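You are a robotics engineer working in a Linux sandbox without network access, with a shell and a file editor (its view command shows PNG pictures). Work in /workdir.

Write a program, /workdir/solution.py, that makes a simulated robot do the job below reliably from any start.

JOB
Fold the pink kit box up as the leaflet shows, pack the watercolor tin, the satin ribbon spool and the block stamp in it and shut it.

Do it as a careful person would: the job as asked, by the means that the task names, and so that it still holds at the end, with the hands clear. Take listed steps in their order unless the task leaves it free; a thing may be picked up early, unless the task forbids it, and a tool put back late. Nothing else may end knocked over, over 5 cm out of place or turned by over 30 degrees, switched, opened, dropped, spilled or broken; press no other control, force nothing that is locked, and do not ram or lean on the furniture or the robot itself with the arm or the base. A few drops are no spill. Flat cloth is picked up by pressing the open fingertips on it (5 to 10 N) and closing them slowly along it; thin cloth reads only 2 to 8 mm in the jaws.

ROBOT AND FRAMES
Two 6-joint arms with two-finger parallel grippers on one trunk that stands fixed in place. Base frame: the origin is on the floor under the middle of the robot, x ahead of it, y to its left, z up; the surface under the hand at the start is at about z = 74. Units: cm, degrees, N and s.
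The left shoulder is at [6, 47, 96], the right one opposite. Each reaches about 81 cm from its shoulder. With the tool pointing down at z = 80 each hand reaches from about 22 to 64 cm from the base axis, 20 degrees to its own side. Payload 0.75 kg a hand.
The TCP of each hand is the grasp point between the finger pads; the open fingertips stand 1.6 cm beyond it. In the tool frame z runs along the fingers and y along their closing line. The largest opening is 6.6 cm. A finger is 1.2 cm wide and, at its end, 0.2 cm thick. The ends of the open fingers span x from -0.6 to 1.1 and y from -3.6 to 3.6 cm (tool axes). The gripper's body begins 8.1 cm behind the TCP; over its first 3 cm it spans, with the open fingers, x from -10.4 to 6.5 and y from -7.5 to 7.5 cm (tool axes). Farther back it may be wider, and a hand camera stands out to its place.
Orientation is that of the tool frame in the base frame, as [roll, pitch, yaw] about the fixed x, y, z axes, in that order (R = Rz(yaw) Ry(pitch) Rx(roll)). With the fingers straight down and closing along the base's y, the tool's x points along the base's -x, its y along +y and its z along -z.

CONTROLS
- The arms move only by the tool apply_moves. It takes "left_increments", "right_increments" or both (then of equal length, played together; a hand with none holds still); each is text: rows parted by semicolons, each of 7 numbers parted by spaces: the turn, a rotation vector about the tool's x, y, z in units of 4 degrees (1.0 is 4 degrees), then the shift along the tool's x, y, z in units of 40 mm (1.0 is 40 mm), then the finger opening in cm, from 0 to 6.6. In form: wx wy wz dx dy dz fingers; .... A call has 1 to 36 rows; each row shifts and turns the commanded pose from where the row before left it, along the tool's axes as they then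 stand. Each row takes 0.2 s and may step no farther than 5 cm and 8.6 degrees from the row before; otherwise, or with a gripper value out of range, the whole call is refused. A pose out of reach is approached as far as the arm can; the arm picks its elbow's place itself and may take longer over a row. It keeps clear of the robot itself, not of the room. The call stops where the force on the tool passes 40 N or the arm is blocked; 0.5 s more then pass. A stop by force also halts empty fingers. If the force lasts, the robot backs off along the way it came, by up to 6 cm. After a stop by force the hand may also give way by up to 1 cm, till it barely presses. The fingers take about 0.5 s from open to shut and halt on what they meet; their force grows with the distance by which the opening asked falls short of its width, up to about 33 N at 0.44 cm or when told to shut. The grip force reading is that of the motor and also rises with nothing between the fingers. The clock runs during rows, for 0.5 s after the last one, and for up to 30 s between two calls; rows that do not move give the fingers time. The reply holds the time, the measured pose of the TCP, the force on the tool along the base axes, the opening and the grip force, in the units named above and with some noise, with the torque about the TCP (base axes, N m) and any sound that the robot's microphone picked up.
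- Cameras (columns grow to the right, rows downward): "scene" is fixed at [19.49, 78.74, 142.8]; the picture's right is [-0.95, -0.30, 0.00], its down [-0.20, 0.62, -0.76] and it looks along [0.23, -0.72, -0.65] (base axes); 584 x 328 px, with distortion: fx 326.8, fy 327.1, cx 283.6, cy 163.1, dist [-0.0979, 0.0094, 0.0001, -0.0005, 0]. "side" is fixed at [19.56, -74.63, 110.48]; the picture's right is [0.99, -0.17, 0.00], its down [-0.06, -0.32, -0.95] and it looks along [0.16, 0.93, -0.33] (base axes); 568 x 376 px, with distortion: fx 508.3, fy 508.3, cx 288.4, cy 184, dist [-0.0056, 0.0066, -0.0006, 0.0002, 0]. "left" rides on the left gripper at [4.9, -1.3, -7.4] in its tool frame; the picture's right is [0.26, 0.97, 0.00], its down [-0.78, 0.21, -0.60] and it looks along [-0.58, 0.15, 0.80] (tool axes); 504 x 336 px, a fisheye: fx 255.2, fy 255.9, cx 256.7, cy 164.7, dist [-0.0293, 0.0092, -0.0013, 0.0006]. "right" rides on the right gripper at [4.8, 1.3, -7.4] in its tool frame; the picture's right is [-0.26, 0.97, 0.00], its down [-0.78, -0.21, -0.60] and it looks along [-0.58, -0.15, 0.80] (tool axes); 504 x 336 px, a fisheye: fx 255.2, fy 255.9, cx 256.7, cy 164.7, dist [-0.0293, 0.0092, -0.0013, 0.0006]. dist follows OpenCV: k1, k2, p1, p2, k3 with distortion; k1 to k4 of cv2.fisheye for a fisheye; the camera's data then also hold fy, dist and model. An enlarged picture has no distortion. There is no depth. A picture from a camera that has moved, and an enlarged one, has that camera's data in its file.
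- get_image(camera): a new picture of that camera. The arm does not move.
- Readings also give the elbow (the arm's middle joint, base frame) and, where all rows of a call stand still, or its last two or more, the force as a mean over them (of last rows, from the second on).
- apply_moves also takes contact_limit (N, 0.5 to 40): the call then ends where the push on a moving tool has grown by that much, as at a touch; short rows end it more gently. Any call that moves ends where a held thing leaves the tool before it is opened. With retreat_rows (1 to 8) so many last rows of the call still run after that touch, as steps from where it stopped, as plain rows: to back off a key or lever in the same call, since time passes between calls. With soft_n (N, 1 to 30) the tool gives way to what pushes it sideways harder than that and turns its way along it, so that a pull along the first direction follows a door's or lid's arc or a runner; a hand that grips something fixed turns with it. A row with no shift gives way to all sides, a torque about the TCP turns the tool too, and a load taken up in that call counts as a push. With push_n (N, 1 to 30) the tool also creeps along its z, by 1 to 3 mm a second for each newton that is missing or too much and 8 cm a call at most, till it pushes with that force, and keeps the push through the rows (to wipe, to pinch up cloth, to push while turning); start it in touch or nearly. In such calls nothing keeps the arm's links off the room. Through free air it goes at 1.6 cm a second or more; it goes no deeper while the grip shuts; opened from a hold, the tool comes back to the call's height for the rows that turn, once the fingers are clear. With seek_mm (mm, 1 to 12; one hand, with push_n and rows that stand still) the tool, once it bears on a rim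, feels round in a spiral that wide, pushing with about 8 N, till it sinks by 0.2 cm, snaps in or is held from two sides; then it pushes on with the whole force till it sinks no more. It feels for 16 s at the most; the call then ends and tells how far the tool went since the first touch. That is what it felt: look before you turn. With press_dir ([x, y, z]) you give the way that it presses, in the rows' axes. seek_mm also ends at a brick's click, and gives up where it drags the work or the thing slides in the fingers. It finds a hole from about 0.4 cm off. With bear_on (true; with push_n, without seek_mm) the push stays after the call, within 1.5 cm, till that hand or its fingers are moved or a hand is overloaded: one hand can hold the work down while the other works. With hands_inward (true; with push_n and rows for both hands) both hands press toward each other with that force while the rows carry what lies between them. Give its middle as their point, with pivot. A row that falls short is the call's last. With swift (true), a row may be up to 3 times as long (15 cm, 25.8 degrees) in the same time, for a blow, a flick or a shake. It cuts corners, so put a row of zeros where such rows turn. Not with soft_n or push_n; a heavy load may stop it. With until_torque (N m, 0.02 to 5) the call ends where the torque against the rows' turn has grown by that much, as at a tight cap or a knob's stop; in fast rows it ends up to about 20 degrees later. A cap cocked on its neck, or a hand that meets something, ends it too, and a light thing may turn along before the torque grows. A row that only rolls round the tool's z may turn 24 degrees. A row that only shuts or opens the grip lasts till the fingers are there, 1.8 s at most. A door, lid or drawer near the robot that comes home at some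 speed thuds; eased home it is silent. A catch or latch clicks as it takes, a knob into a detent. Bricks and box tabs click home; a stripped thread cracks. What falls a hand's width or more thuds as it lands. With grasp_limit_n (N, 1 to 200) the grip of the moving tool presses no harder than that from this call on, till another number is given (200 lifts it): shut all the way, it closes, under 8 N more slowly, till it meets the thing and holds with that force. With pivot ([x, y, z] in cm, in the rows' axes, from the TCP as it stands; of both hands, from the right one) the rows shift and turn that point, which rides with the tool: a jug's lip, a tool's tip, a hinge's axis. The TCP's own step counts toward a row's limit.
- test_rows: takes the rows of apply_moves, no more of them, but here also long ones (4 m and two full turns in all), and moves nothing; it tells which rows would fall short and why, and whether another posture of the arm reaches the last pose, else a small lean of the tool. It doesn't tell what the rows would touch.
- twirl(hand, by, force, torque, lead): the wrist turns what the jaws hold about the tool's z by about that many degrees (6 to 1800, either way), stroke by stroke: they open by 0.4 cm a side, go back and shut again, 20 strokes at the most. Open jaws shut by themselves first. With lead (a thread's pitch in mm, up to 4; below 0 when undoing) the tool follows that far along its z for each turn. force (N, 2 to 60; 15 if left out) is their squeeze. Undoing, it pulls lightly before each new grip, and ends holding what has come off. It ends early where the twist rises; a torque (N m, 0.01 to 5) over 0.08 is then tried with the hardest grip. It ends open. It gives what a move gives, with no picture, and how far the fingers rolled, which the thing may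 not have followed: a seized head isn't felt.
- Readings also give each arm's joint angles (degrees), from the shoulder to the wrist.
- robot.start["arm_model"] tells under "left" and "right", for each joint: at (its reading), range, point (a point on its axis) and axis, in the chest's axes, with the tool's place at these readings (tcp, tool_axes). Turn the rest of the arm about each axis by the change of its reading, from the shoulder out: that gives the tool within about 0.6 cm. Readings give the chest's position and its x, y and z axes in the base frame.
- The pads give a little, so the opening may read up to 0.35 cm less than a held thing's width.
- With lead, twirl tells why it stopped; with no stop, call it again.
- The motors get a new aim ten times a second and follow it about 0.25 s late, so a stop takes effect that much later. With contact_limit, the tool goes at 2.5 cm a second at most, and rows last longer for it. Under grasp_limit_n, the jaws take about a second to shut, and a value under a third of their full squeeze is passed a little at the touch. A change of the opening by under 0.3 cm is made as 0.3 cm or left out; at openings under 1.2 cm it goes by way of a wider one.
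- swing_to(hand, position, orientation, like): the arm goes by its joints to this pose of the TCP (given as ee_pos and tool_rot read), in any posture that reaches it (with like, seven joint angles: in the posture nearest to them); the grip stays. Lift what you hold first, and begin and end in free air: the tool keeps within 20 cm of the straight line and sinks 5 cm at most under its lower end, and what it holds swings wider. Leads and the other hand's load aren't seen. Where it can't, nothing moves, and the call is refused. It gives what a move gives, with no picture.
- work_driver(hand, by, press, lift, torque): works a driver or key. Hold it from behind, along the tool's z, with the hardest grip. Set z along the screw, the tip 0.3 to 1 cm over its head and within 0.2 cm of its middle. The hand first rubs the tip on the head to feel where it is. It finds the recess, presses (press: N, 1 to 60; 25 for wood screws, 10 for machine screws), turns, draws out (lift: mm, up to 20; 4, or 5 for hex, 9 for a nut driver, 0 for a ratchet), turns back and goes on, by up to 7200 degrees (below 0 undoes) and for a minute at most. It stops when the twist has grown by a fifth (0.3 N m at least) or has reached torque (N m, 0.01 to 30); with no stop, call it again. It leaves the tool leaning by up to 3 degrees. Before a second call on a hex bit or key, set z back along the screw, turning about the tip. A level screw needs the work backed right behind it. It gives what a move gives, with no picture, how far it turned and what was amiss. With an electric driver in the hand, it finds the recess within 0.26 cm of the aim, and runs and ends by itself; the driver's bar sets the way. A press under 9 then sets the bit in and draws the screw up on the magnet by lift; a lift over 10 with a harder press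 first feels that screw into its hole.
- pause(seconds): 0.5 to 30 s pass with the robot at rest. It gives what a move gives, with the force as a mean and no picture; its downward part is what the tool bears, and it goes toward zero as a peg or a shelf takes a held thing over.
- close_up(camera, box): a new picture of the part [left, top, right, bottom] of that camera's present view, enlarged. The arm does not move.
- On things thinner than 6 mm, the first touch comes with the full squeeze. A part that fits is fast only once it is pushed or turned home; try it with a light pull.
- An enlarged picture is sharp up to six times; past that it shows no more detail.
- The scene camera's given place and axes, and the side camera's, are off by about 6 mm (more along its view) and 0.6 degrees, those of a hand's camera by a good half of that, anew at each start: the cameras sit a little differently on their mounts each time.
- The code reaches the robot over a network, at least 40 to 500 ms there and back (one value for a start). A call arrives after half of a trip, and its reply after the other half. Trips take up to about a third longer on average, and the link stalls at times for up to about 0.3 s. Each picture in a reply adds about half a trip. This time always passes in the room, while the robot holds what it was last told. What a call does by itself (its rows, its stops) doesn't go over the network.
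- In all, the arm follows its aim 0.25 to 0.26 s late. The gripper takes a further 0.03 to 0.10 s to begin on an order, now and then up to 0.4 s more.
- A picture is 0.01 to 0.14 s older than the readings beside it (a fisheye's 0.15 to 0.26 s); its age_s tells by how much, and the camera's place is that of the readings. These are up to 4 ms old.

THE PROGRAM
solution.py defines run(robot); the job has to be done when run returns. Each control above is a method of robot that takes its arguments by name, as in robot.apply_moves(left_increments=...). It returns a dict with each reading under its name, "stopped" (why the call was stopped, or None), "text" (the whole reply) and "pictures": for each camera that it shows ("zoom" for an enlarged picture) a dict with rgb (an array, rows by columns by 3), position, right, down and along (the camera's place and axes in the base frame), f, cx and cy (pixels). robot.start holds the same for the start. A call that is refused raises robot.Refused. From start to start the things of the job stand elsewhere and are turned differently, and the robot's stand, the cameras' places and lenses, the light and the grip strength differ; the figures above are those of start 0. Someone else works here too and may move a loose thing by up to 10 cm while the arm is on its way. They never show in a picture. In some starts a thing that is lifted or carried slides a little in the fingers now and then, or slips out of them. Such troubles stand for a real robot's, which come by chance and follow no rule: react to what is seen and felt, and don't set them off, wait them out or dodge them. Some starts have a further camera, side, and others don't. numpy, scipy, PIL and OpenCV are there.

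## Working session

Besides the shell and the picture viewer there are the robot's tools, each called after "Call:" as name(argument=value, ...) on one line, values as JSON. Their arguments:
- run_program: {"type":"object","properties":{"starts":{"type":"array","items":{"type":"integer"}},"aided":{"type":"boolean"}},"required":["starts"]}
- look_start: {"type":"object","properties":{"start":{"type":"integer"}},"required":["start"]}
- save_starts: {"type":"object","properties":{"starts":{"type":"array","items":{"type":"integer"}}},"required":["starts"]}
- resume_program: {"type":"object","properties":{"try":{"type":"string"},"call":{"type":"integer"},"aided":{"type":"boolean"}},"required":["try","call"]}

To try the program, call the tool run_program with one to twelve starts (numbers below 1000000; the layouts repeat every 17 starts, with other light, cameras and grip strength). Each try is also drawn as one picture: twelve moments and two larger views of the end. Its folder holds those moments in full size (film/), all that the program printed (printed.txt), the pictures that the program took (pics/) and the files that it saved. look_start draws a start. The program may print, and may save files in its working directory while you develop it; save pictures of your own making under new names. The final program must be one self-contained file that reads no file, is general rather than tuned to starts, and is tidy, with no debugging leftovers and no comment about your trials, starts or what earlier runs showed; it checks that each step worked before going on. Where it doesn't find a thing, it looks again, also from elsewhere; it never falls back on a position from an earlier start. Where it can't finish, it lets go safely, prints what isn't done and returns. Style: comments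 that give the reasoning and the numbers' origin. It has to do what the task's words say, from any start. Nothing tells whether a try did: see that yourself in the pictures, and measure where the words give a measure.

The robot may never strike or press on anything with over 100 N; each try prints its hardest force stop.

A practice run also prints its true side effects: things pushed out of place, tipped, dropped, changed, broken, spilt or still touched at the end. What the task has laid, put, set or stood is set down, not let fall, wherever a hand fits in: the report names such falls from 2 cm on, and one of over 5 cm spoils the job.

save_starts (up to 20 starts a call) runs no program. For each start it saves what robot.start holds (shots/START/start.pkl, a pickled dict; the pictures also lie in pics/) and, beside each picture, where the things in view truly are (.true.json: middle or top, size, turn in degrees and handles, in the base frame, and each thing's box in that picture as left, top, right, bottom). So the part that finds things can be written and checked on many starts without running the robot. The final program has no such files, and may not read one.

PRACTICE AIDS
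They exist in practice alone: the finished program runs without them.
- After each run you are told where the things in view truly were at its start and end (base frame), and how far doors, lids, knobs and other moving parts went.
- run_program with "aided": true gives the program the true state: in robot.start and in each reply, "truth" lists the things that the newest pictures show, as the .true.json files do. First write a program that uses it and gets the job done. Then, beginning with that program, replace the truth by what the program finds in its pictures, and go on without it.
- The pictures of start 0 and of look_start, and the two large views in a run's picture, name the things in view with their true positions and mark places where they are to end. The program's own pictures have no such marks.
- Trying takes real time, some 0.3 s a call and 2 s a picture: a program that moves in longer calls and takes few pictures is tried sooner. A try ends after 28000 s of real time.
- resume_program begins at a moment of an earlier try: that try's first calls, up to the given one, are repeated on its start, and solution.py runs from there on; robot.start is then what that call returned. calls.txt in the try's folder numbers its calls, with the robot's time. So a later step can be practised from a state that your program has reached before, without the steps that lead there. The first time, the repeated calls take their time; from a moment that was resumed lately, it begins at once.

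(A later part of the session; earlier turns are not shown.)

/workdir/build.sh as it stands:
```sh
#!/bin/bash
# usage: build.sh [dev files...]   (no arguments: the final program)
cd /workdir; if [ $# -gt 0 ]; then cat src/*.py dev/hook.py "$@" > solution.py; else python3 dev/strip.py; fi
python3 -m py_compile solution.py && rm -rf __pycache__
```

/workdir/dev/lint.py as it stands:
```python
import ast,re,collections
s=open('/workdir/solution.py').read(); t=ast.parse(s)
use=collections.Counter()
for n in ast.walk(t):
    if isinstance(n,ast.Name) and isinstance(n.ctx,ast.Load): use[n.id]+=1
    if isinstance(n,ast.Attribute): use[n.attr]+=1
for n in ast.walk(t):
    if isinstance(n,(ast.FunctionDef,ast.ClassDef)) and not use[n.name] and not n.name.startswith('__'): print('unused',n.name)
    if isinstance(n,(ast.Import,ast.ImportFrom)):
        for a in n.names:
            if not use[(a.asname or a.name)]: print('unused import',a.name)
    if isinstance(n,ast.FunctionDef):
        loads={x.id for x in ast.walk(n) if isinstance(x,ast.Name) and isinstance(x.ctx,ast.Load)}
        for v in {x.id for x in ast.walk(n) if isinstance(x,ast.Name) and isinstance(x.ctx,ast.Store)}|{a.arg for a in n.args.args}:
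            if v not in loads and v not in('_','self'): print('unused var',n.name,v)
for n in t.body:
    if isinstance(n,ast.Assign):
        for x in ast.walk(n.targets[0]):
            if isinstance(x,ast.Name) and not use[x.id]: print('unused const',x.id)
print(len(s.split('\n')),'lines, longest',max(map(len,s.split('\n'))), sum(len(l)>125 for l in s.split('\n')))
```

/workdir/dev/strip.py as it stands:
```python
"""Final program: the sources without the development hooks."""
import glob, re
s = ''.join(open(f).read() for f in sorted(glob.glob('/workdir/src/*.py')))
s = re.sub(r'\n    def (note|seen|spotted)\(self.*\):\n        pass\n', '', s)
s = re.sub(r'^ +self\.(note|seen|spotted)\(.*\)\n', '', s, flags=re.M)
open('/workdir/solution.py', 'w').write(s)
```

```bash
cd /workdir
for d in runs/102_start*; do echo "== $d"; grep -E "Trouble|TROUBLE|STOP|GAVE|!!|pinch (side|inner)" $d/log.txt | cut -c1-170; done
```

```text
== runs/102_start241
   . pinch sideR 5.29 box [37.3, 5.3, 74.1] -1.0 tilt 0 
   . pinch sideR 5.51 box [36.5, 4.9, 74.1] 0.0 tilt 0 
Trouble: the fold sideR does not stay
   TROUBLE at call 167 box [36.5, 4.9, 74.2] 0.0 tilt 0 
   . pinch sideR 5.99 box [36.9, 5.1, 74.1] 0.0 tilt 0 sideR=37.8
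   . pinch sideL 6.36 box [41.4, 4.9, 74.1] 1.0 tilt 0 sideL=40.7
   . pinch inner 6.22 box [41.6, 6.8, 74.2] 1.0 tilt 0 rim=8.8 inner=38.9
   see[396] 0.78 [39.6, 4.1] 0.0 err [ 0.14  0.2  -0.26] wingL=92.3 !! wingL 86 not 92
   see[406] 0.77 [39.7, 4.3] 1.0 err [ 0.19  0.11 -0.64]  !! flap 63 not 56
   see[510] 0.87 [39.0, -3.7] 0.0 err [0.23 0.24 0.28]  !! wingR 83 not 95
== runs/102_start258
   . pinch sideR 6.03 box [37.3, 5.3, 74.1] 0.0 tilt 0 sideR=38.5
   . pinch sideL 6.31 box [41.9, 5.1, 74.1] 0.0 tilt 0 sideL=40.7
   . pinch inner 4.97 box [42.1, 6.8, 74.2] 0.0 tilt 0 inner=10.6
   . pinch inner 6.07 box [40.9, 5.9, 74.2] -3.0 tilt 0 rim=7.3 inner=50.5
   see[369] 0.82 [39.8, 5.0] 0.0 err [ 0.14 -0.04  0.25] wingL=94.9 !! wingL 89 not 95
   see[481] 0.84 [39.0, -3.6] 1.0 err [0.15 0.06 0.13]  !! wingR 90 not 99
== runs/102_start280
   . pinch sideR 5.98 box [37.1, 5.1, 74.1] 1.0 tilt 0 sideR=38.1
   . pinch sideL 6.3 box [42.6, 4.9, 74.1] 1.0 tilt 0 sideL=40.5
   . pinch inner 6.3 box [42.5, 6.4, 74.2] 2.0 tilt 0 rim=10.2 inner=37.4
   [238] STOP stopped in row 7 (right hand): the held thing left the tool; the commanded pose is now the [-2.4, 1.3, 3.4] [-0.3, 0.4, 2.0]
   see[273] 0.87 [40.4, 4.7] 0.0 err [-0.23 -0.07  0.3 ] backearL=87.7 !! backearL 79 not 88
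   see[283] 0.84 [40.5, 4.6] 0.0 err [-0.27  0.02  0.43] backearR=86.9 back=36.7 flap=1.4 !! backearL 79 not 88
   see[302] 0.90 [40.3, 4.8] 1.0 err [-0.18 -0.05  0.17] backearR=85.6 lid=-1.1 flap=57.1 !! backearL 79 not 88
   see[325] 0.74 [40.3, 4.7] 0.0 err [-0.23  0.03  0.27]  !! backearL 79 not 88
   see[346] 0.93 [39.6, -3.5] 0.0 err [-0.23  0.1   0.62] backearR=86.6 back=37.8 !! backearL 79 not 88
   see[351] 0.90 [39.6, -3.5] 0.0 err [-0.24  0.11  0.6 ]  !! backearL 79 not 88
   see[427] 0.84 [39.5, -3.5] 1.0 err [-0.17  0.12 -0.23]  !! wingL 90 not 96, wingR 90 not 102
== runs/102_start282
   . pinch sideR 6.0 box [37.5, 4.8, 74.1] 0.0 tilt 0 sideR=39.0
   . pinch sideL 6.35 box [41.7, 5.0, 74.1] 0.0 tilt 0 sideL=41.3
   . pinch inner 6.31 box [41.7, 6.7, 74.2] 0.0 tilt 0 rim=10.1 inner=36.2
   [249] STOP stopped in row 31 (right hand): the held thing left the tool; the commanded pose is now th [-2.7, 1.5, 3.7] [7.5, 11.0, 0.4]
   see[323] 0.63 [38.8, 3.9] 3.0 err [0.25 0.33 0.27] wingR=85.1 !! flap 72 not 56
   see[337] 0.57 [39.8, 3.6] -5.0 err [ 0.33  0.39 -0.29] lid=-1.5 wingL=60.0 !! wingL 71 not 60
   see[343] 0.80 [40.2, 3.4] -8.0 err [0.29 0.36 0.66] wingL=95.7 !! wingL 87 not 96
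   see[355] 0.66 [39.7, 3.9] -1.0 err [ 0.38  0.33 -0.12] back=4.5 !! flap 70 not 56
   see[371] 0.89 [40.0, 3.8] -2.0 err [0.36 0.44 0.22] lid=0.2 !! flap 63 not 56
   see[458] 0.87 [38.7, -4.5] 0.0 err [0.35 0.42 0.14]  !! wingL 90 not 95, wingR 90 not 98
== runs/102_start294
   . pinch sideR 5.29 box [37.2, 5.1, 74.1] 1.0 tilt 0 sideR=12.9
   . pinch sideL 6.35 box [41.3, 5.0, 74.1] 1.0 tilt 0 sideL=41.0
   . pinch inner 6.29 box [41.3, 6.8, 74.2] 1.0 tilt 0 rim=10.2 inner=36.2
   [252] STOP stopped in row 8 (right hand): the held thing left the tool; the commanded pose is now the [-0.4, 0.1, 1.7] [-1.1, -1.1, 1.3]
   [257] STOP stopped in row 8 (right hand): the force on the tool passed its limit at 40 N (the reading [-2.6, 1.0, 4.1] [-6.6, -7.9, -0.6]
Trouble: a move was stopped: stopped in row 8 (right hand): the force on the tool passed its limit at 40 N (the readings are from after the stop); the commanded pose is n
   TROUBLE at call 257 box [39.4, 4.6, 74.1] 1.0 tilt 0 frontearL=89.6 sideR=91.2 frontearR=89.6 front=89.7 rim=81.0 inner=99.3
   see[270] 0.89 [39.1, 4.6] 1.0 err [ 0.33 -0.01 -0.3 ] inner=98.3 !! rim 42 not 81, inner 29 not 98
   see[275] 0.85 [39.1, 4.6] 1.0 err [ 0.29 -0.01 -0.4 ]  !! rim 43 not 81, inner 29 not 98
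   see[281] 0.84 [39.1, 4.6] 1.0 err [ 0.28 -0.   -0.41]  !! rim 45 not 81, inner 27 not 98
   see[480] 0.85 [39.1, -3.9] 0.0 err [ 0.34  0.04 -0.23]  !! wingR 90 not 96
== runs/102_start295
   . pinch sideR 5.58 box [37.4, 4.3, 74.1] 2.0 tilt 0 sideR=11.0
   . pinch sideR 5.8 box [36.5, 4.8, 74.1] 0.0 tilt 0 sideR=50.7
   . pinch sideL 6.35 box [41.1, 5.0, 74.1] 0.0 tilt 0 sideL=41.4
   . pinch inner 5.22 box [41.1, 7.1, 74.2] 0.0 tilt 0 inner=14.8
   see[386] 0.66 [39.9, 4.2] -6.0 err [ 0.85  0.22 -0.77] back=8.0 lid=-1.5 wingL=61.3 !! back 1 not 8, wingL 66 not 61
   see[507] 0.81 [38.6, -3.9] 0.0 err [0.79 0.31 0.42]  !! backearL 84 not 90, wingL 90 not 98
== runs/102_start306
   . pinch sideR 5.93 box [37.1, 5.0, 74.1] 0.0 tilt 0 sideR=38.8
   . pinch sideL 6.35 box [41.5, 5.0, 74.1] 1.0 tilt 0 sideL=41.1
   . pinch inner 6.31 box [41.5, 6.6, 74.2] 1.0 tilt 0 rim=9.2 inner=38.0
   see[433] 0.83 [39.3, -3.4] 0.0 err [-0.    0.1   0.23]  !! wingL 83 not 95, wingR 90 not 96
== runs/102_start307
   . pinch sideR 5.54 box [37.7, 5.3, 74.1] -3.0 tilt 0 sideR=10.4
   . pinch sideR 5.87 box [37.2, 5.4, 74.1] -2.0 tilt 0 sideR=49.4
   . pinch sideL 6.3 box [41.8, 5.4, 74.1] 1.0 tilt 0 sideL=40.6
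   . pinch inner 6.23 box [41.8, 7.1, 74.2] 1.0 tilt 0 rim=9.0 inner=37.9
   see[352] 0.84 [40.3, 5.1] 0.0 err [0.24 0.05 0.7 ] wingL=95.4 !! wingL 70 not 95
   see[358] 0.84 [40.3, 5.1] 0.0 err [0.25 0.02 0.48] wingL=98.2 !! wingL 70 not 98
Trouble: the fold wingL does not stay
   TROUBLE at call 358 box [40.3, 5.1, 74.2] 0.0 tilt 0 
   see[525] 0.84 [39.1, -3.7] 0.0 err [ 0.24 -0.    0.37]  !! wingL 82 not 97
== runs/102_start308
   . pinch sideR 5.98 box [38.2, 5.5, 74.1] 0.0 tilt 0 sideR=38.3
   . pinch sideL 6.34 box [42.6, 5.3, 74.1] 0.0 tilt 0 sideL=41.4
   . pinch inner 6.34 box [42.6, 7.0, 74.2] 1.0 tilt 0 rim=10.9 inner=33.9
   see[317] 0.89 [40.2, 4.8] 0.0 err [-0.26 -0.12 -0.25] backearL=88.3 !! backearL 81 not 88
   see[327] 0.88 [40.3, 4.7] -1.0 err [-0.34 -0.06  0.4 ] back=36.1 flap=1.4 !! backearL 81 not 88
   see[346] 0.88 [40.3, 4.8] -1.0 err [-0.32 -0.17 -0.05] lid=-1.3 flap=56.9 !! backearL 81 not 88
   see[360] 0.88 [40.3, 4.7] -2.0 err [-0.24 -0.06  0.54] wingL=96.1 !! wingL 90 not 96
   see[370] 0.85 [40.3, 4.7] -2.0 err [-0.25 -0.02  0.53]  !! backearL 83 not 88
   see[391] 0.74 [39.6, -3.2] 0.0 err [-0.25 -0.04 -0.27] back=37.5 !! backearL 83 not 88
   see[478] 0.86 [39.5, -3.7] 0.0 err [-0.3  -0.13  0.27]  !! wingL 90 not 96, wingR 90 not 97
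== runs/102_start309
   . pinch sideR 5.33 box [37.3, 5.3, 74.1] 0.0 tilt 0 sideR=11.1
   . pinch sideR 5.8 box [36.9, 5.2, 74.1] 0.0 tilt 0 sideR=50.8
   . pinch sideL 6.29 box [41.3, 5.0, 74.1] 1.0 tilt 0 sideL=40.2
   . pinch inner 6.27 box [41.3, 6.7, 74.2] 0.0 tilt 0 rim=10.5 inner=36.9
   [277] STOP stopped in row 8 (right hand): the held thing left the tool; the commanded pose is now the [0.6, 1.3, 1.3] [1.9, 2.0, 1.8]
   see[480] 0.87 [38.9, -3.6] 1.0 err [ 0.44  0.16 -0.15]  !! wingL 90 not 96, wingR 90 not 100
== runs/102_start310
   . pinch sideR 5.88 box [37.4, 5.5, 74.1] 0.0 tilt 0 sideR=38.5
   . pinch sideL 6.33 box [41.1, 5.6, 74.1] 1.0 tilt 0 sideL=41.2
   . pinch inner 6.3 box [41.0, 7.0, 74.2] 2.0 tilt 0 rim=10.7 inner=36.9
   see[316] 0.80 [40.0, 5.4] -1.0 err [ 0.15 -0.57 -0.93] wingL=98.0 !! wingL 90 not 98
   see[434] 0.83 [39.2, -3.0] 2.0 err [-0.05 -0.57 -1.28] lid=94.3 flap=85.6 !! wingL 90 not 97, wingR 90 not 97
== runs/102_start311
   . pinch sideR 6.0 box [37.4, 5.4, 74.1] 0.0 tilt 0 sideR=39.2
   . pinch sideL 6.25 box [41.9, 5.1, 74.1] 1.0 tilt 0 sideL=40.4
   . pinch inner 6.25 box [42.2, 7.0, 74.2] 0.0 tilt 0 rim=10.1 inner=35.0
   see[268] 0.90 [39.9, 4.6] -1.0 err [ 0.23 -0.07  0.06] backearL=88.8 !! backearL 82 not 89
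   see[278] 0.82 [40.1, 4.6] -1.0 err [ 0.17  0.08 -0.12] backearR=87.5 back=36.5 flap=1.4 !! backearL 82 not 89
   see[297] 0.94 [40.1, 4.6] -1.0 err [ 0.22 -0.07 -0.15] backearR=86.7 lid=-1.0 flap=57.0 !! backearL 82 not 89
   see[321] 0.85 [40.1, 4.5] -2.0 err [ 0.26 -0.09  0.19]  !! backearL 82 not 89
   see[339] 0.86 [39.1, -3.4] 0.0 err [ 0.25  0.08 -0.18] back=37.4 !! backearL 82 not 89
   see[344] 0.84 [39.1, -3.4] 0.0 err [ 0.26  0.1  -0.15]  !! backearL 82 not 89
   see[399] 0.72 [39.4, -3.4] 0.0 err [0.33 0.02 0.35]  !! backearL 81 not 89
   see[408] 0.82 [39.4, -3.4] 0.0 err [ 0.35 -0.06  0.29]  !! backearL 81 not 89
   see[431] 0.85 [39.0, -4.0] 1.0 err [ 0.35 -0.11 -0.54]  !! backearL 81 not 90, wingL 90 not 95, wingR 90 not 98
```

```bash
cd /workdir && grep -n "" runs/102_start294/log.txt | sed -n '/front_ears call/,/back_ears call/p' | cut -c1-210 | head -90
```

```text
26:MARK front_ears call 236 t=457.2 box [39.4, 4.7, 74.1] 1.0 tilt 0 
27:   . raised front box [39.4, 4.7, 74.1] 1.0 tilt 0 frontearL=89.2 frontearR=89.4 front=83.4 rim=6.4 inner=23.9
28:   punched    89.2 63.8 26.3 tab [-0.89  6.68] tip [-0.14 -6.54  6.67] gap 0.0 Fz 13.1
29:   punched    89.2 66.4 24.1 tab [-0.88  6.61] tip [-0.14 -6.53  6.64] gap 0.0 Fz 12.2
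30:   [252] STOP stopped in row 8 (right hand): the held thing left the tool; the commanded pose is now the [-0.4, 0.1, 1.7] [-1.1, -1.1, 1.3]
31:   F[253] roll_in:1525 left 26 [ 0.   0.9 25.7] asked [ -0.  -0. -15.] off [0.04 0.02 0.01] cmd-q [ 0.04  1.86  0.62 -1.14 -0.4   0.35] far 49
32:   rolled     89.1 97.0 63.5 tab [-4.9   0.37] tip [-0.28 -6.33  1.15] gap 2.75 Fz 6.2
33:   F[254] work_tabs:1538 right 25 [12.7 19.4 -8.9] asked [0. 0. 0.] off [-0.28  0.1  -0.6 ] cmd-q [ 0.18 -2.72 -0.04  0.06  0.05  0.2 ] far 56
34:   squeezed   90.0 70.6 109.5 tab [-7.03  0.27] tip [-0.28 -7.23  1.3 ] gap 0.81 Fz -8.9
35:   eased      89.7 77.0 102.2 tab [-6.91  0.21] tip [-0.13 -6.93  0.83] gap 2.0 Fz 2.6
36:   squeezed   89.7 79.3 101.0 tab [-7.03  0.18] tip [-0.46 -7.31  1.42] gap 0.97 Fz -6.9
37:   [257] heard: click, click
38:   [257] STOP stopped in row 8 (right hand): the force on the tool passed its limit at 40 N (the reading [-2.6, 1.0, 4.1] [-6.6, -7.9, -0.6]
39:Trouble: a move was stopped: stopped in row 8 (right hand): the force on the tool passed its limit at 40 N (the readings are from after the stop); the commanded pose is now the measured one
40:   TROUBLE at call 257 box [39.4, 4.6, 74.1] 1.0 tilt 0 frontearL=89.6 sideR=91.2 frontearR=89.6 front=89.7 rim=81.0 inner=99.3
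41:   left tip [0.04 4.82 0.36] gap 0.0 F [-2.6  1.   4.1] q [ 37.  39. 102.  58.  32.  79.]
42:   right tip [-0.94 -7.49  0.08] gap 1.27 F [-6.6 -7.9 -0.6] q [53. 56. 58.  1. 68. 51.]
43:   see[270] 0.89 [39.1, 4.6] 1.0 err [ 0.33 -0.01 -0.3 ] inner=98.3 !! rim 42 not 81, inner 29 not 98
44:   see[275] 0.85 [39.1, 4.6] 1.0 err [ 0.29 -0.01 -0.4 ]  !! rim 43 not 81, inner 29 not 98
45:   see[281] 0.84 [39.1, 4.6] 1.0 err [ 0.28 -0.   -0.41]  !! rim 45 not 81, inner 27 not 98
46:   squeezed   89.7 81.4 98.9 tab [-7.02  0.15] tip [-0.51 -7.27  1.67] gap 0.89 Fz -2.3
47:   eased      89.6 82.1 97.2 tab [-6.91  0.15] tip [ 0.05 -7.06  1.  ] gap 2.02 Fz 3.5
48:   pressed    89.6 83.3 96.0 tab [-6.91  0.13] tip [-0.01 -6.98  8.51] gap 0.0 Fz -5.6
49:MARK front_wall call 291 t=601.8 box [39.0, 4.5, 74.2] 1.0 tilt 0 rim=83.3 inner=96.0
50:   . ear backearR 2.24 box [39.5, 5.0, 74.2] 1.0 tilt 0 backearR=150.3
51:   . ear backearL 2.19 box [39.4, 5.0, 74.2] 1.0 tilt 0 sideL=90.5 backearL=154.8
52:MARK back_ears call 320 t=670.4 box [39.4, 5.0, 74.2] 1.0 tilt 0 
```

```bash
cd /workdir && grep -n "" runs/102_start307/log.txt | sed -n '/bend_lid_parts call/,/open_for_packing call/p' | grep -v " F\[" | cut -c1-200 | head -40; echo; grep -h "F\[" runs/102_start*/log.txt | awk '{print $2, $3, $4}' | awk '$3>=30{c[$1" "$2]++; if($3>m[$1" "$2])m[$1" "$2]=$3} END{for(k in c) print k, c[k], m[k]}' | sort
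```

```text
46:MARK bend_lid_parts call 338 t=720.2 box [40.4, 5.2, 74.1] 0.0 tilt 0 
48:   . over wingR box [40.3, 5.2, 74.2] 0.0 tilt 0 wingR=158.0
49:   . over wingL box [40.3, 5.1, 74.1] 0.0 tilt 0 wingL=160.9
50:   see[352] 0.84 [40.3, 5.1] 0.0 err [0.24 0.05 0.7 ] wingL=95.4 !! wingL 70 not 95
51:   . over wingL box [40.3, 5.1, 74.1] 0.0 tilt 0 rim=82.6 wingL=163.7
52:   see[358] 0.84 [40.3, 5.1] 0.0 err [0.25 0.02 0.48] wingL=98.2 !! wingL 70 not 98
53:Trouble: the fold wingL does not stay
54:   TROUBLE at call 358 box [40.3, 5.1, 74.2] 0.0 tilt 0 
55:   left tip [-5.99 23.12  8.08] gap 6.61 F [ 0.5 -1.  -6.7] q [ 34.  13. 120.  -2.  49. -55.]
56:   right tip [-0.14 -7.35  2.76] gap 0.85 F [ 1.4  1.7 25. ] q [53. 56. 52. -1. 73. 47.]
59:   . measured wings 94.13356810173784 98.12249302846664 box [40.2, 4.7, 74.1] 0.0 tilt 0 
60:MARK crease_wings call 387 t=851.9 box [40.2, 4.7, 74.1] 0.0 tilt 0 
61:   . hooked back box [40.2, 4.4, 75.7] 0.0 tilt 11 
62:   . raised back box [40.5, 4.5, 74.2] -1.0 tilt 0 lid=7.4
63:MARK open_for_packing call 418 t=902.9 box [39.1, -3.3, 74.1] 0.0 tilt 0 

crease_wings:2111 right 1 33
fold_over:1405 left 3 31
```

```bash
cd /workdir && ./build.sh && python3 dev/lint.py; cp solution.py keep/final_d.py; rm -rf keep/src_102; cp -r src keep/src_102; diff keep/final_c.py keep/final_d.py; wc solution.py
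```

```text
unused run
2169 lines, longest 133 11
514,515c514,515
< def seat_camera(arm, pic):
<     """The camera's error on its mount, from the outline of the open fingers; None if unclear."""
---
> def seat_camera(pic):
>     """A hand camera's error on its mount, from the outline of the open fingers; None if unclear."""
527c527
<     seat = inv(arm.read) @ pic.pose
---
>     seat = inv(pic.read) @ pic.pose
541c541
<     return nudged(seat, x) @ inv(seat) if good > 0.75 * len(pts) else None
---
>     return nudged(seat, x) @ inv(seat) if good > 0.85 * len(pts) else None
1356c1356,1358
<         limit, first_step = ((9, 1), (7, 5), (7, 1), (5, 5))[self.tries[name] % 4]      # N, degrees a row
---
>         limit, first_step = ((5, 5), (7, 5), (9, 1), (7, 1))[self.tries[name] % 4]      # N, degrees a row
>         while roll > 36 and np.linalg.norm(apply(rolled(roll), WRIST) - arm.chain.points[1]) > ARM_LENGTH:
>             roll -= 1
1542a1545,1547
>     def release_front(self, arm):
>         self.play(Path(arm).to(arm.wish, rows=2).grip(3, 3).by(7 * Z))
> 
1894,1897c1899,1902
<     def look_round(self):
<         """Finds the blank, learns from it how the hands and cameras truly sit, and finds the things."""
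<         for side, arm in self.arms.items():
<             mount = seat_camera(arm, self.first[side])
---
>     def seat(self, arm):
>         """Measures how a hand's camera sits. The dark fingers stand out only against the table's top."""
>         for y in (0, 12, -12):
>             mount = seat_camera(self.picture(arm.side))
1899a1905,1913
>                 break
>             self.look_at(arm, vec(45, y, TABLE_Z), 19)
>         self.rest(arm)
> 
>     def look_round(self):
>         """Finds the blank, learns from it how the hands and cameras truly sit, and finds the things."""
>         self.rest(self.left, self.right)
>         self.seat(self.left)
>         self.seat(self.right)
1902d1915
<             self.rest(self.left, self.right)
1907d1919
<         self.rest(self.left, self.right)
2075a2088
>         self.release_front(self.right)      # under this load its grip may have crept down the wall
2097c2110
<         self.play(Path(self.right).to(self.right.wish, rows=2).grip(3, 3).by(7 * Z))
---
>         self.release_front(self.right)
  2168  14323 111567 solution.py
```

Call:
run_program(starts=[312,313,314,315,316,317,318,319,320,321,322,325])

```text
start 312: the program ran to its end; ended at 997 s after 472 calls; force stops 0; side effects: none; picture: runs/103_start312/film.png
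truly, at the start (base frame, cm): pink kit box middle [44.5, 13.3, 74.1], turned 38.0 degrees; watercolor tin middle [35.5, -18.0, 74.8], turned 17.0 degrees; pink kit box inside top [44.4, 13.4, 74.3], turned 38.0 degrees; satin ribbon spool middle [49.9, -14.1, 74.8], turned -163.0 degrees; block stamp middle [47.7, -23.1, 74.8], turned 162.0 degrees; pink kit box left back ear middle [28.9, 14.1, 74.1], turned to 0.0 degrees (shut 90.0, open 0.0); pink kit box left side middle [35.2, 6.0, 74.1], turned to -0.0 degrees (shut 90.0, open 0.0); pink kit box left lid wing middle [22.9, 23.7, 74.1], turned to 0.0 degrees (shut 90.0, open 0.0); pink kit box back wall middle [37.8, 21.8, 74.1], turned to -0.0 degrees (shut 90.0, open 0.0); pink kit box left front ear middle [41.5, -2.1, 74.1], turned to -0.0 degrees (shut 90.0, open 0.0); pink kit box lid middle [31.5, 29.9, 74.1], turned to -0.0 degrees (shut 90.0, open 0.0); pink kit box front wall middle [51.1, 4.8, 74.1], turned to -0.0 degrees (shut 90.0, open 0.0); pink kit box wall top middle [53.3, 2.0, 74.1], turned to -0.0 degrees (shut 90.0, open 0.0); pink kit box inner wall middle [55.4, -0.7, 74.1], turned to -0.0 degrees (shut 90.0, open 0.0); pink kit box right back ear middle [47.5, 28.6, 74.1], turned to 0.0 degrees (shut 90.0, open 0.0); pink kit box lid flap middle [25.4, 37.7, 74.1], turned to -0.0 degrees (shut 90.0, open 0.0)
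truly, at the end (base frame, cm): pink kit box middle [38.7, -4.0, 74.1], turned 1.0 degrees; watercolor tin middle [36.1, -3.8, 75.1], turned 91.0 degrees; pink kit box inside top [38.7, -3.8, 74.3], turned 1.0 degrees; satin ribbon spool middle [41.5, -0.5, 75.1], turned -93.0 degrees; block stamp middle [41.9, -6.6, 75.1], turned -88.0 degrees; pink kit box wall top middle [38.8, -11.3, 80.5], turned to 84.7 degrees (shut 90.0, open 0.0); pink kit box left front ear middle [33.1, -11.4, 77.3], turned to 89.6 degrees (shut 90.0, open 0.0); pink kit box front wall middle [38.8, -11.6, 77.3], turned to 89.6 degrees (shut 90.0, open 0.0); pink kit box inner wall middle [38.8, -10.9, 77.4], turned to 94.6 degrees (shut 90.0, open 0.0); pink kit box lid flap middle [38.8, -10.5, 77.7], turned to 87.6 degrees (shut 90.0, open 0.0); pink kit box right front ear middle [44.5, -11.2, 77.3], turned to 89.6 degrees (shut 90.0, open 0.0); pink kit box lid middle [38.7, -3.3, 80.4], turned to 92.2 degrees (shut 90.0, open 0.0); pink kit box left lid wing middle [30.7, -3.7, 78.0], turned to 94.9 degrees (shut 90.0, open 0.0); pink kit box left side middle [30.1, -4.1, 77.3], turned to 90.5 degrees (shut 90.0, open 0.0); pink kit box right lid wing middle [46.6, -3.5, 78.0], turned to 96.8 degrees (shut 90.0, open 0.0); pink kit box right side middle [47.3, -3.8, 77.3], turned to 90.8 degrees (shut 90.0, open 0.0)
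truly, parts that move: pink kit box left back ear turns from 90 (shut) to 0 (open) degrees: 0 at the start, -74.7 to 151.9 on the way, 89.5 at the end; pink kit box left side turns from 90 (shut) to 0 (open) degrees: -0 at the start, -0 to 160.2 on the way, 90.5 at the end; pink kit box left lid wing turns from 90 (shut) to 0 (open) degrees: 0 at the start, 0 to 160.8 on the way, 94.9 at the end; pink kit box back wall turns from 90 (shut) to 0 (open) degrees: -0 at the start, -1.9 to 90.4 on the way, 88 at the end; pink kit box left front ear turns from 90 (shut) to 0 (open) degrees: -0 at the start, -75 to 152.3 on the way, 89.6 at the end; pink kit box lid turns from 90 (shut) to 0 (open) degrees: -0 at the start, -1.4 to 92.2 on the way, 92.2 at the end; pink kit box front wall turns from 90 (shut) to 0 (open) degrees: -0 at the start, -0.1 to 90.7 on the way, 89.6 at the end; pink kit box wall top turns from 90 (shut) to 0 (open) degrees: -0 at the start, -0.1 to 97.1 on the way, 84.7 at the end
The box is packed and shut.

start 313: the program ran to its end; ended at 948 s after 438 calls; force stops 0; side effects: none; picture: runs/103_start313/film.png
truly, at the start (base frame, cm): pink kit box middle [41.5, 5.9, 74.1], turned 18.0 degrees; watercolor tin middle [62.1, -23.8, 74.8], turned 171.0 degrees; pink kit box inside top [41.4, 6.0, 74.3], turned 18.0 degrees; satin ribbon spool middle [41.2, -23.2, 74.8], turned 92.0 degrees; block stamp middle [38.3, -32.3, 74.8], turned -90.0 degrees; pink kit box left side middle [30.2, 2.2, 74.1], turned to -0.0 degrees (shut 90.0, open 0.0); pink kit box inner wall middle [47.0, -11.0, 74.1], turned to -0.0 degrees (shut 90.0, open 0.0); pink kit box left back ear middle [27.1, 12.0, 74.1], turned to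 0.0 degrees (shut 90.0, open 0.0); pink kit box wall top middle [45.9, -7.8, 74.1], turned to -0.0 degrees (shut 90.0, open 0.0); pink kit box left front ear middle [33.4, -7.6, 74.1], turned to -0.0 degrees (shut 90.0, open 0.0); pink kit box back wall middle [38.1, 16.2, 74.1], turned to -0.0 degrees (shut 90.0, open 0.0); pink kit box front wall middle [44.8, -4.4, 74.1], turned to -0.0 degrees (shut 90.0, open 0.0); pink kit box left lid wing middle [24.8, 23.0, 74.1], turned to 0.0 degrees (shut 90.0, open 0.0); pink kit box lid middle [34.9, 25.9, 74.1], turned to 0.0 degrees (shut 90.0, open 0.0); pink kit box right side middle [52.7, 9.5, 74.1], turned to -0.0 degrees (shut 90.0, open 0.0); pink kit box right back ear middle [49.5, 19.3, 74.1], turned to 0.0 degrees (shut 90.0, open 0.0)
truly, at the end (base frame, cm): pink kit box middle [39.3, -3.9, 74.1], turned 1.0 degrees; watercolor tin middle [36.9, -3.8, 75.1], turned -88.0 degrees; pink kit box inside top [39.3, -3.7, 74.3], turned 1.0 degrees; satin ribbon spool middle [42.2, -0.1, 75.1], turned 164.0 degrees; block stamp middle [42.5, -6.6, 75.1], turned -89.0 degrees; pink kit box wall top middle [39.5, -11.2, 80.5], turned to 83.5 degrees (shut 90.0, open 0.0); pink kit box left front ear middle [33.8, -11.3, 77.2], turned to 89.6 degrees (shut 90.0, open 0.0); pink kit box front wall middle [39.5, -11.5, 77.3], turned to 89.6 degrees (shut 90.0, open 0.0); pink kit box inner wall middle [39.5, -10.8, 77.4], turned to 95.8 degrees (shut 90.0, open 0.0); pink kit box lid flap middle [39.5, -10.4, 77.6], turned to 87.3 degrees (shut 90.0, open 0.0); pink kit box right front ear middle [45.1, -11.1, 77.3], turned to 89.6 degrees (shut 90.0, open 0.0); pink kit box lid middle [39.3, -3.1, 80.4], turned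 to 92.6 degrees (shut 90.0, open 0.0); pink kit box left lid wing middle [31.3, -3.6, 78.0], turned to 94.8 degrees (shut 90.0, open 0.0); pink kit box left side middle [30.8, -4.0, 77.3], turned to 91.2 degrees (shut 90.0, open 0.0); pink kit box right lid wing middle [47.3, -3.3, 78.0], turned to 96.6 degrees (shut 90.0, open 0.0); pink kit box right side middle [48.0, -3.7, 77.3], turned to 90.8 degrees (shut 90.0, open 0.0)
truly, parts that move: pink kit box left side turns from 90 (shut) to 0 (open) degrees: -0 at the start, -0 to 159.8 on the way, 91.2 at the end; pink kit box inner wall turns from 90 (shut) to 0 (open) degrees: -0 at the start, -0 to 110.6 on the way, 95.8 at the end; pink kit box left back ear turns from 90 (shut) to 0 (open) degrees: 0 at the start, -73.8 to 152.2 on the way, 89.5 at the end; pink kit box wall top turns from 90 (shut) to 0 (open) degrees: -0 at the start, -0 to 97.4 on the way, 83.5 at the end; pink kit box left front ear turns from 90 (shut) to 0 (open) degrees: -0 at the start, -73.9 to 155.6 on the way, 89.6 at the end; pink kit box back wall turns from 90 (shut) to 0 (open) degrees: -0 at the start, -1.9 to 90.4 on the way, 88.1 at the end; pink kit box front wall turns from 90 (shut) to 0 (open) degrees: -0 at the start, -0.1 to 90.5 on the way, 89.6 at the end; pink kit box left lid wing turns from 90 (shut) to 0 (open) degrees: 0 at the start, 0 to 161 on the way, 94.8 at the end
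The box is packed and shut.

start 314: the program ran to its end; ended at 986 s after 444 calls; force stops 0; side effects: none; picture: runs/103_start314/film.png
truly, at the start (base frame, cm): pink kit box middle [44.2, 10.5, 74.1], turned -7.0 degrees; watercolor tin middle [56.1, -33.9, 74.8], turned -48.0 degrees; pink kit box inside top [44.2, 10.7, 74.3], turned -7.0 degrees; satin ribbon spool middle [58.5, -19.9, 74.8], turned -115.0 degrees; block stamp middle [41.5, -21.3, 74.8], turned 42.0 degrees; pink kit box left side middle [32.4, 12.0, 74.1], turned to -0.0 degrees (shut 90.0, open 0.0); pink kit box left front ear middle [31.1, 1.9, 74.1], turned to -0.0 degrees (shut 90.0, open 0.0); pink kit box left back ear middle [33.8, 22.2, 74.1], turned to 0.0 degrees (shut 90.0, open 0.0); pink kit box front wall middle [42.8, -0.2, 74.1], turned to -0.0 degrees (shut 90.0, open 0.0); pink kit box back wall middle [45.5, 21.3, 74.1], turned to -0.0 degrees (shut 90.0, open 0.0); pink kit box wall top middle [42.3, -3.7, 74.1], turned to -0.0 degrees (shut 90.0, open 0.0); pink kit box inner wall middle [41.9, -7.1, 74.1], turned to -0.0 degrees (shut 90.0, open 0.0); pink kit box right side middle [55.9, 9.0, 74.1], turned to -0.0 degrees (shut 90.0, open 0.0); pink kit box left lid wing middle [36.4, 33.2, 74.1], turned to 0.0 degrees (shut 90.0, open 0.0); pink kit box right front ear middle [54.5, -1.2, 74.1], turned to -0.0 degrees (shut 90.0, open 0.0); pink kit box right back ear middle [57.2, 19.2, 74.1], turned to 0.0 degrees (shut 90.0, open 0.0)
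truly, at the end (base frame, cm): pink kit box middle [39.3, -4.0, 74.1], turned 1.0 degrees; watercolor tin middle [36.8, -3.8, 75.1], turned 91.0 degrees; pink kit box inside top [39.3, -3.9, 74.3], turned 1.0 degrees; satin ribbon spool middle [42.2, -0.5, 75.1], turned -44.0 degrees; block stamp middle [42.3, -6.4, 75.1], turned 90.0 degrees; pink kit box wall top middle [39.4, -11.4, 80.5], turned to 85.4 degrees (shut 90.0, open 0.0); pink kit box left front ear middle [33.8, -11.4, 77.2], turned to 89.6 degrees (shut 90.0, open 0.0); pink kit box front wall middle [39.4, -11.7, 77.3], turned to 89.6 degrees (shut 90.0, open 0.0); pink kit box inner wall middle [39.4, -11.0, 77.4], turned to 94.0 degrees (shut 90.0, open 0.0); pink kit box lid flap middle [39.4, -10.5, 77.7], turned to 87.6 degrees (shut 90.0, open 0.0); pink kit box right front ear middle [45.1, -11.3, 77.3], turned to 89.6 degrees (shut 90.0, open 0.0); pink kit box lid middle [39.3, -3.3, 80.4], turned to 92.3 degrees (shut 90.0, open 0.0); pink kit box left lid wing middle [31.4, -3.8, 78.0], turned to 96.5 degrees (shut 90.0, open 0.0); pink kit box left side middle [30.7, -4.1, 77.3], turned to 91.2 degrees (shut 90.0, open 0.0); pink kit box right lid wing middle [47.1, -3.6, 78.1], turned to 100.4 degrees (shut 90.0, open 0.0); pink kit box right side middle [47.9, -3.9, 77.3], turned to 90.4 degrees (shut 90.0, open 0.0)
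truly, parts that move: pink kit box left side turns from 90 (shut) to 0 (open) degrees: -0 at the start, -0 to 160.3 on the way, 91.2 at the end; pink kit box left front ear turns from 90 (shut) to 0 (open) degrees: -0 at the start, -75.4 to 153.9 on the way, 89.6 at the end; pink kit box left back ear turns from 90 (shut) to 0 (open) degrees: 0 at the start, -73.3 to 153.3 on the way, 89.5 at the end; pink kit box front wall turns from 90 (shut) to 0 (open) degrees: -0 at the start, -0.1 to 90.5 on the way, 89.6 at the end; pink kit box back wall turns from 90 (shut) to 0 (open) degrees: -0 at the start, -1.9 to 90.4 on the way, 88 at the end; pink kit box wall top turns from 90 (shut) to 0 (open) degrees: -0 at the start, -0 to 97.1 on the way, 85.4 at the end; pink kit box inner wall turns from 90 (shut) to 0 (open) degrees: -0 at the start, -0 to 109.7 on the way, 94 at the end; pink kit box right side turns from 90 (shut) to 0 (open) degrees: -0 at the start, -0 to 160.8 on the way, 90.4 at the end
The box is packed and shut.

start 315: the program ran to its end; ended at 978 s after 461 calls; force stops 0; side effects: none; picture: runs/103_start315/film.png
truly, at the start (base frame, cm): pink kit box middle [38.5, 2.1, 74.1], turned -38.0 degrees; watercolor tin middle [35.9, -26.5, 74.8], turned -33.0 degrees; pink kit box inside top [38.6, 2.2, 74.3], turned -38.0 degrees; satin ribbon spool middle [51.9, -19.0, 74.8], turned -34.0 degrees; block stamp middle [49.0, -33.2, 74.8], turned 159.0 degrees; pink kit box left front ear middle [22.9, 1.4, 74.1], turned to -0.0 degrees (shut 90.0, open 0.0); pink kit box front wall middle [31.8, -6.4, 74.1], turned to -0.0 degrees (shut 90.0, open 0.0); pink kit box left side middle [29.2, 9.5, 74.1], turned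 to -0.0 degrees (shut 90.0, open 0.0); pink kit box wall top middle [29.6, -9.1, 74.1], turned to -0.0 degrees (shut 90.0, open 0.0); pink kit box inner wall middle [27.4, -11.8, 74.1], turned to -0.0 degrees (shut 90.0, open 0.0); pink kit box right front ear middle [41.3, -13.3, 74.1], turned to -0.0 degrees (shut 90.0, open 0.0); pink kit box left back ear middle [35.6, 17.5, 74.1], turned to 0.0 degrees (shut 90.0, open 0.0); pink kit box back wall middle [45.2, 10.6, 74.1], turned to -0.0 degrees (shut 90.0, open 0.0); pink kit box right side middle [47.7, -5.2, 74.1], turned to -0.0 degrees (shut 90.0, open 0.0); pink kit box right back ear middle [54.1, 2.8, 74.1], turned to 0.0 degrees (shut 90.0, open 0.0); pink kit box left lid wing middle [43.6, 25.5, 74.1], turned to 0.0 degrees (shut 90.0, open 0.0)
truly, at the end (base frame, cm): pink kit box middle [39.6, -3.2, 74.1], turned 1.0 degrees; watercolor tin middle [37.1, -2.8, 75.1], turned 91.0 degrees; pink kit box inside top [39.6, -3.0, 74.3], turned 1.0 degrees; satin ribbon spool middle [42.4, 0.6, 75.1], turned 36.0 degrees; block stamp middle [42.8, -5.7, 75.1], turned -89.0 degrees; pink kit box wall top middle [39.7, -10.5, 80.5], turned to 87.1 degrees (shut 90.0, open 0.0); pink kit box left front ear middle [34.1, -10.6, 77.2], turned to 89.6 degrees (shut 90.0, open 0.0); pink kit box front wall middle [39.7, -10.9, 77.3], turned to 89.6 degrees (shut 90.0, open 0.0); pink kit box inner wall middle [39.7, -10.1, 77.4], turned to 92.2 degrees (shut 90.0, open 0.0); pink kit box lid flap middle [39.7, -9.7, 77.4], turned to 86.7 degrees (shut 90.0, open 0.0); pink kit box right front ear middle [45.4, -10.4, 77.3], turned to 89.6 degrees (shut 90.0, open 0.0); pink kit box lid middle [39.6, -2.5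, 80.3], turned to 93.2 degrees (shut 90.0, open 0.0); pink kit box left lid wing middle [31.6, -2.9, 77.9], turned to 95.6 degrees (shut 90.0, open 0.0); pink kit box left side middle [31.0, -3.3, 77.3], turned to 91.1 degrees (shut 90.0, open 0.0); pink kit box right lid wing middle [47.4, -2.7, 77.9], turned to 99.0 degrees (shut 90.0, open 0.0); pink kit box right side middle [48.2, -3.0, 77.3], turned to 90.3 degrees (shut 90.0, open 0.0)
truly, parts that move: pink kit box left front ear turns from 90 (shut) to 0 (open) degrees: -0 at the start, -73.4 to 155.1 on the way, 89.6 at the end; pink kit box front wall turns from 90 (shut) to 0 (open) degrees: -0 at the start, -0.1 to 90.5 on the way, 89.6 at the end; pink kit box left side turns from 90 (shut) to 0 (open) degrees: -0 at the start, -0 to 159.7 on the way, 91.1 at the end; pink kit box wall top turns from 90 (shut) to 0 (open) degrees: -0 at the start, -0.1 to 97 on the way, 87.1 at the end; pink kit box inner wall turns from 90 (shut) to 0 (open) degrees: -0 at the start, -0 to 109.5 on the way, 92.2 at the end; pink kit box right front ear turns from 90 (shut) to 0 (open) degrees: -0 at the start, -76.3 to 150.9 on the way, 89.6 at the end; pink kit box left back ear turns from 90 (shut) to 0 (open) degrees: 0 at the start, -73.4 to 154 on the way, 89.5 at the end; pink kit box back wall turns from 90 (shut) to 0 (open) degrees: -0 at the start, -1.9 to 90.4 on the way, 88.1 at the end
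The box is packed and shut.

start 316: the program ran to its end; ended at 938 s after 433 calls; force stops 0; side effects: none; picture: runs/103_start316/film.png
truly, at the start (base frame, cm): pink kit box middle [41.7, 11.7, 74.1], turned -2.0 degrees; watercolor tin middle [53.8, -24.9, 74.8], turned -170.0 degrees; pink kit box inside top [41.7, 11.9, 74.3], turned -2.0 degrees; satin ribbon spool middle [57.9, -10.7, 74.8], turned 66.0 degrees; block stamp middle [38.1, -21.1, 74.8], turned -156.0 degrees; pink kit box inner wall middle [41.2, -6.0, 74.1], turned to -0.0 degrees (shut 90.0, open 0.0); pink kit box left side middle [29.9, 12.1, 74.1], turned to -0.0 degrees (shut 90.0, open 0.0); pink kit box left front ear middle [29.6, 1.8, 74.1], turned to -0.0 degrees (shut 90.0, open 0.0); pink kit box wall top middle [41.3, -2.6, 74.1], turned to -0.0 degrees (shut 90.0, open 0.0); pink kit box left back ear middle [30.2, 22.3, 74.1], turned to 0.0 degrees (shut 90.0, open 0.0); pink kit box front wall middle [41.4, 0.9, 74.1], turned to -0.0 degrees (shut 90.0, open 0.0); pink kit box right front ear middle [53.2, 1.1, 74.1], turned to -0.0 degrees (shut 90.0, open 0.0); pink kit box back wall middle [42.0, 22.6, 74.1], turned to -0.0 degrees (shut 90.0, open 0.0); pink kit box right side middle [53.5, 11.4, 74.1], turned to -0.0 degrees (shut 90.0, open 0.0); pink kit box left lid wing middle [31.7, 33.5, 74.1], turned to 0.0 degrees (shut 90.0, open 0.0); pink kit box lid middle [42.3, 32.9, 74.1], turned to -0.0 degrees (shut 90.0, open 0.0)
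truly, at the end (base frame, cm): pink kit box middle [39.3, -4.2, 74.1], turned 1.0 degrees; watercolor tin middle [36.7, -4.5, 75.1], turned -89.0 degrees; pink kit box inside top [39.3, -4.1, 74.3], turned 1.0 degrees; satin ribbon spool middle [42.3, -0.8, 75.1], turned 75.0 degrees; block stamp middle [42.3, -7.2, 75.1], turned -89.0 degrees; pink kit box wall top middle [39.4, -11.6, 80.5], turned to 87.4 degrees (shut 90.0, open 0.0); pink kit box left front ear middle [33.7, -11.6, 77.2], turned to 89.6 degrees (shut 90.0, open 0.0); pink kit box front wall middle [39.4, -11.9, 77.3], turned to 89.6 degrees (shut 90.0, open 0.0); pink kit box inner wall middle [39.4, -11.2, 77.4], turned to 91.9 degrees (shut 90.0, open 0.0); pink kit box lid flap middle [39.4, -10.8, 77.7], turned to 87.6 degrees (shut 90.0, open 0.0); pink kit box right front ear middle [45.1, -11.5, 77.3], turned to 89.6 degrees (shut 90.0, open 0.0); pink kit box lid middle [39.3, -3.5, 80.4], turned to 92.3 degrees (shut 90.0, open 0.0); pink kit box left lid wing middle [31.3, -3.9, 78.0], turned to 96.2 degrees (shut 90.0, open 0.0); pink kit box left side middle [30.7, -4.3, 77.3], turned to 91.2 degrees (shut 90.0, open 0.0); pink kit box right lid wing middle [47.2, -3.8, 78.0], turned to 97.4 degrees (shut 90.0, open 0.0); pink kit box right side middle [47.9, -4.1, 77.3], turned to 89.9 degrees (shut 90.0, open 0.0)
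truly, parts that move: pink kit box inner wall turns from 90 (shut) to 0 (open) degrees: -0 at the start, -0 to 110.4 on the way, 91.9 at the end; pink kit box left side turns from 90 (shut) to 0 (open) degrees: -0 at the start, -0.1 to 160.1 on the way, 91.2 at the end; pink kit box left front ear turns from 90 (shut) to 0 (open) degrees: -0 at the start, -75 to 150.6 on the way, 89.6 at the end; pink kit box wall top turns from 90 (shut) to 0 (open) degrees: -0 at the start, -0.1 to 97.5 on the way, 87.4 at the end; pink kit box left back ear turns from 90 (shut) to 0 (open) degrees: 0 at the start, -74.9 to 152.1 on the way, 89.5 at the end; pink kit box front wall turns from 90 (shut) to 0 (open) degrees: -0 at the start, -0.1 to 90.6 on the way, 89.6 at the end; pink kit box right front ear turns from 90 (shut) to 0 (open) degrees: -0 at the start, -76.6 to 150.2 on the way, 89.6 at the end; pink kit box back wall turns from 90 (shut) to 0 (open) degrees: -0 at the start, -1.9 to 90.4 on the way, 88 at the end
The box is packed and shut.

start 317: the program ran to its end; ended at 890 s after 417 calls; force stops 0; side effects: none; picture: runs/103_start317/film.png
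truly, at the start (base frame, cm): pink kit box middle [42.3, 11.1, 74.1], turned -6.0 degrees; watercolor tin middle [38.5, -15.5, 74.8], turned 76.0 degrees; pink kit box inside top [42.3, 11.3, 74.3], turned -6.0 degrees; satin ribbon spool middle [64.0, -24.2, 74.8], turned -63.0 degrees; block stamp middle [53.9, -21.3, 74.8], turned 105.0 degrees; pink kit box left side middle [30.5, 12.3, 74.1], turned to -0.0 degrees (shut 90.0, open 0.0); pink kit box left front ear middle [29.5, 2.1, 74.1], turned to -0.0 degrees (shut 90.0, open 0.0); pink kit box front wall middle [41.2, 0.3, 74.1], turned to -0.0 degrees (shut 90.0, open 0.0); pink kit box left back ear middle [31.6, 22.5, 74.1], turned to 0.0 degrees (shut 90.0, open 0.0); pink kit box inner wall middle [40.5, -6.6, 74.1], turned to -0.0 degrees (shut 90.0, open 0.0); pink kit box wall top middle [40.8, -3.1, 74.1], turned to -0.0 degrees (shut 90.0, open 0.0); pink kit box back wall middle [43.4, 21.9, 74.1], turned to -0.0 degrees (shut 90.0, open 0.0); pink kit box right side middle [54.0, 9.9, 74.1], turned to -0.0 degrees (shut 90.0, open 0.0); pink kit box right front ear middle [53.0, -0.3, 74.1], turned to -0.0 degrees (shut 90.0, open 0.0); pink kit box left lid wing middle [33.9, 33.5, 74.1], turned to 0.0 degrees (shut 90.0, open 0.0); pink kit box right back ear middle [55.1, 20.1, 74.1], turned to 0.0 degrees (shut 90.0, open 0.0)
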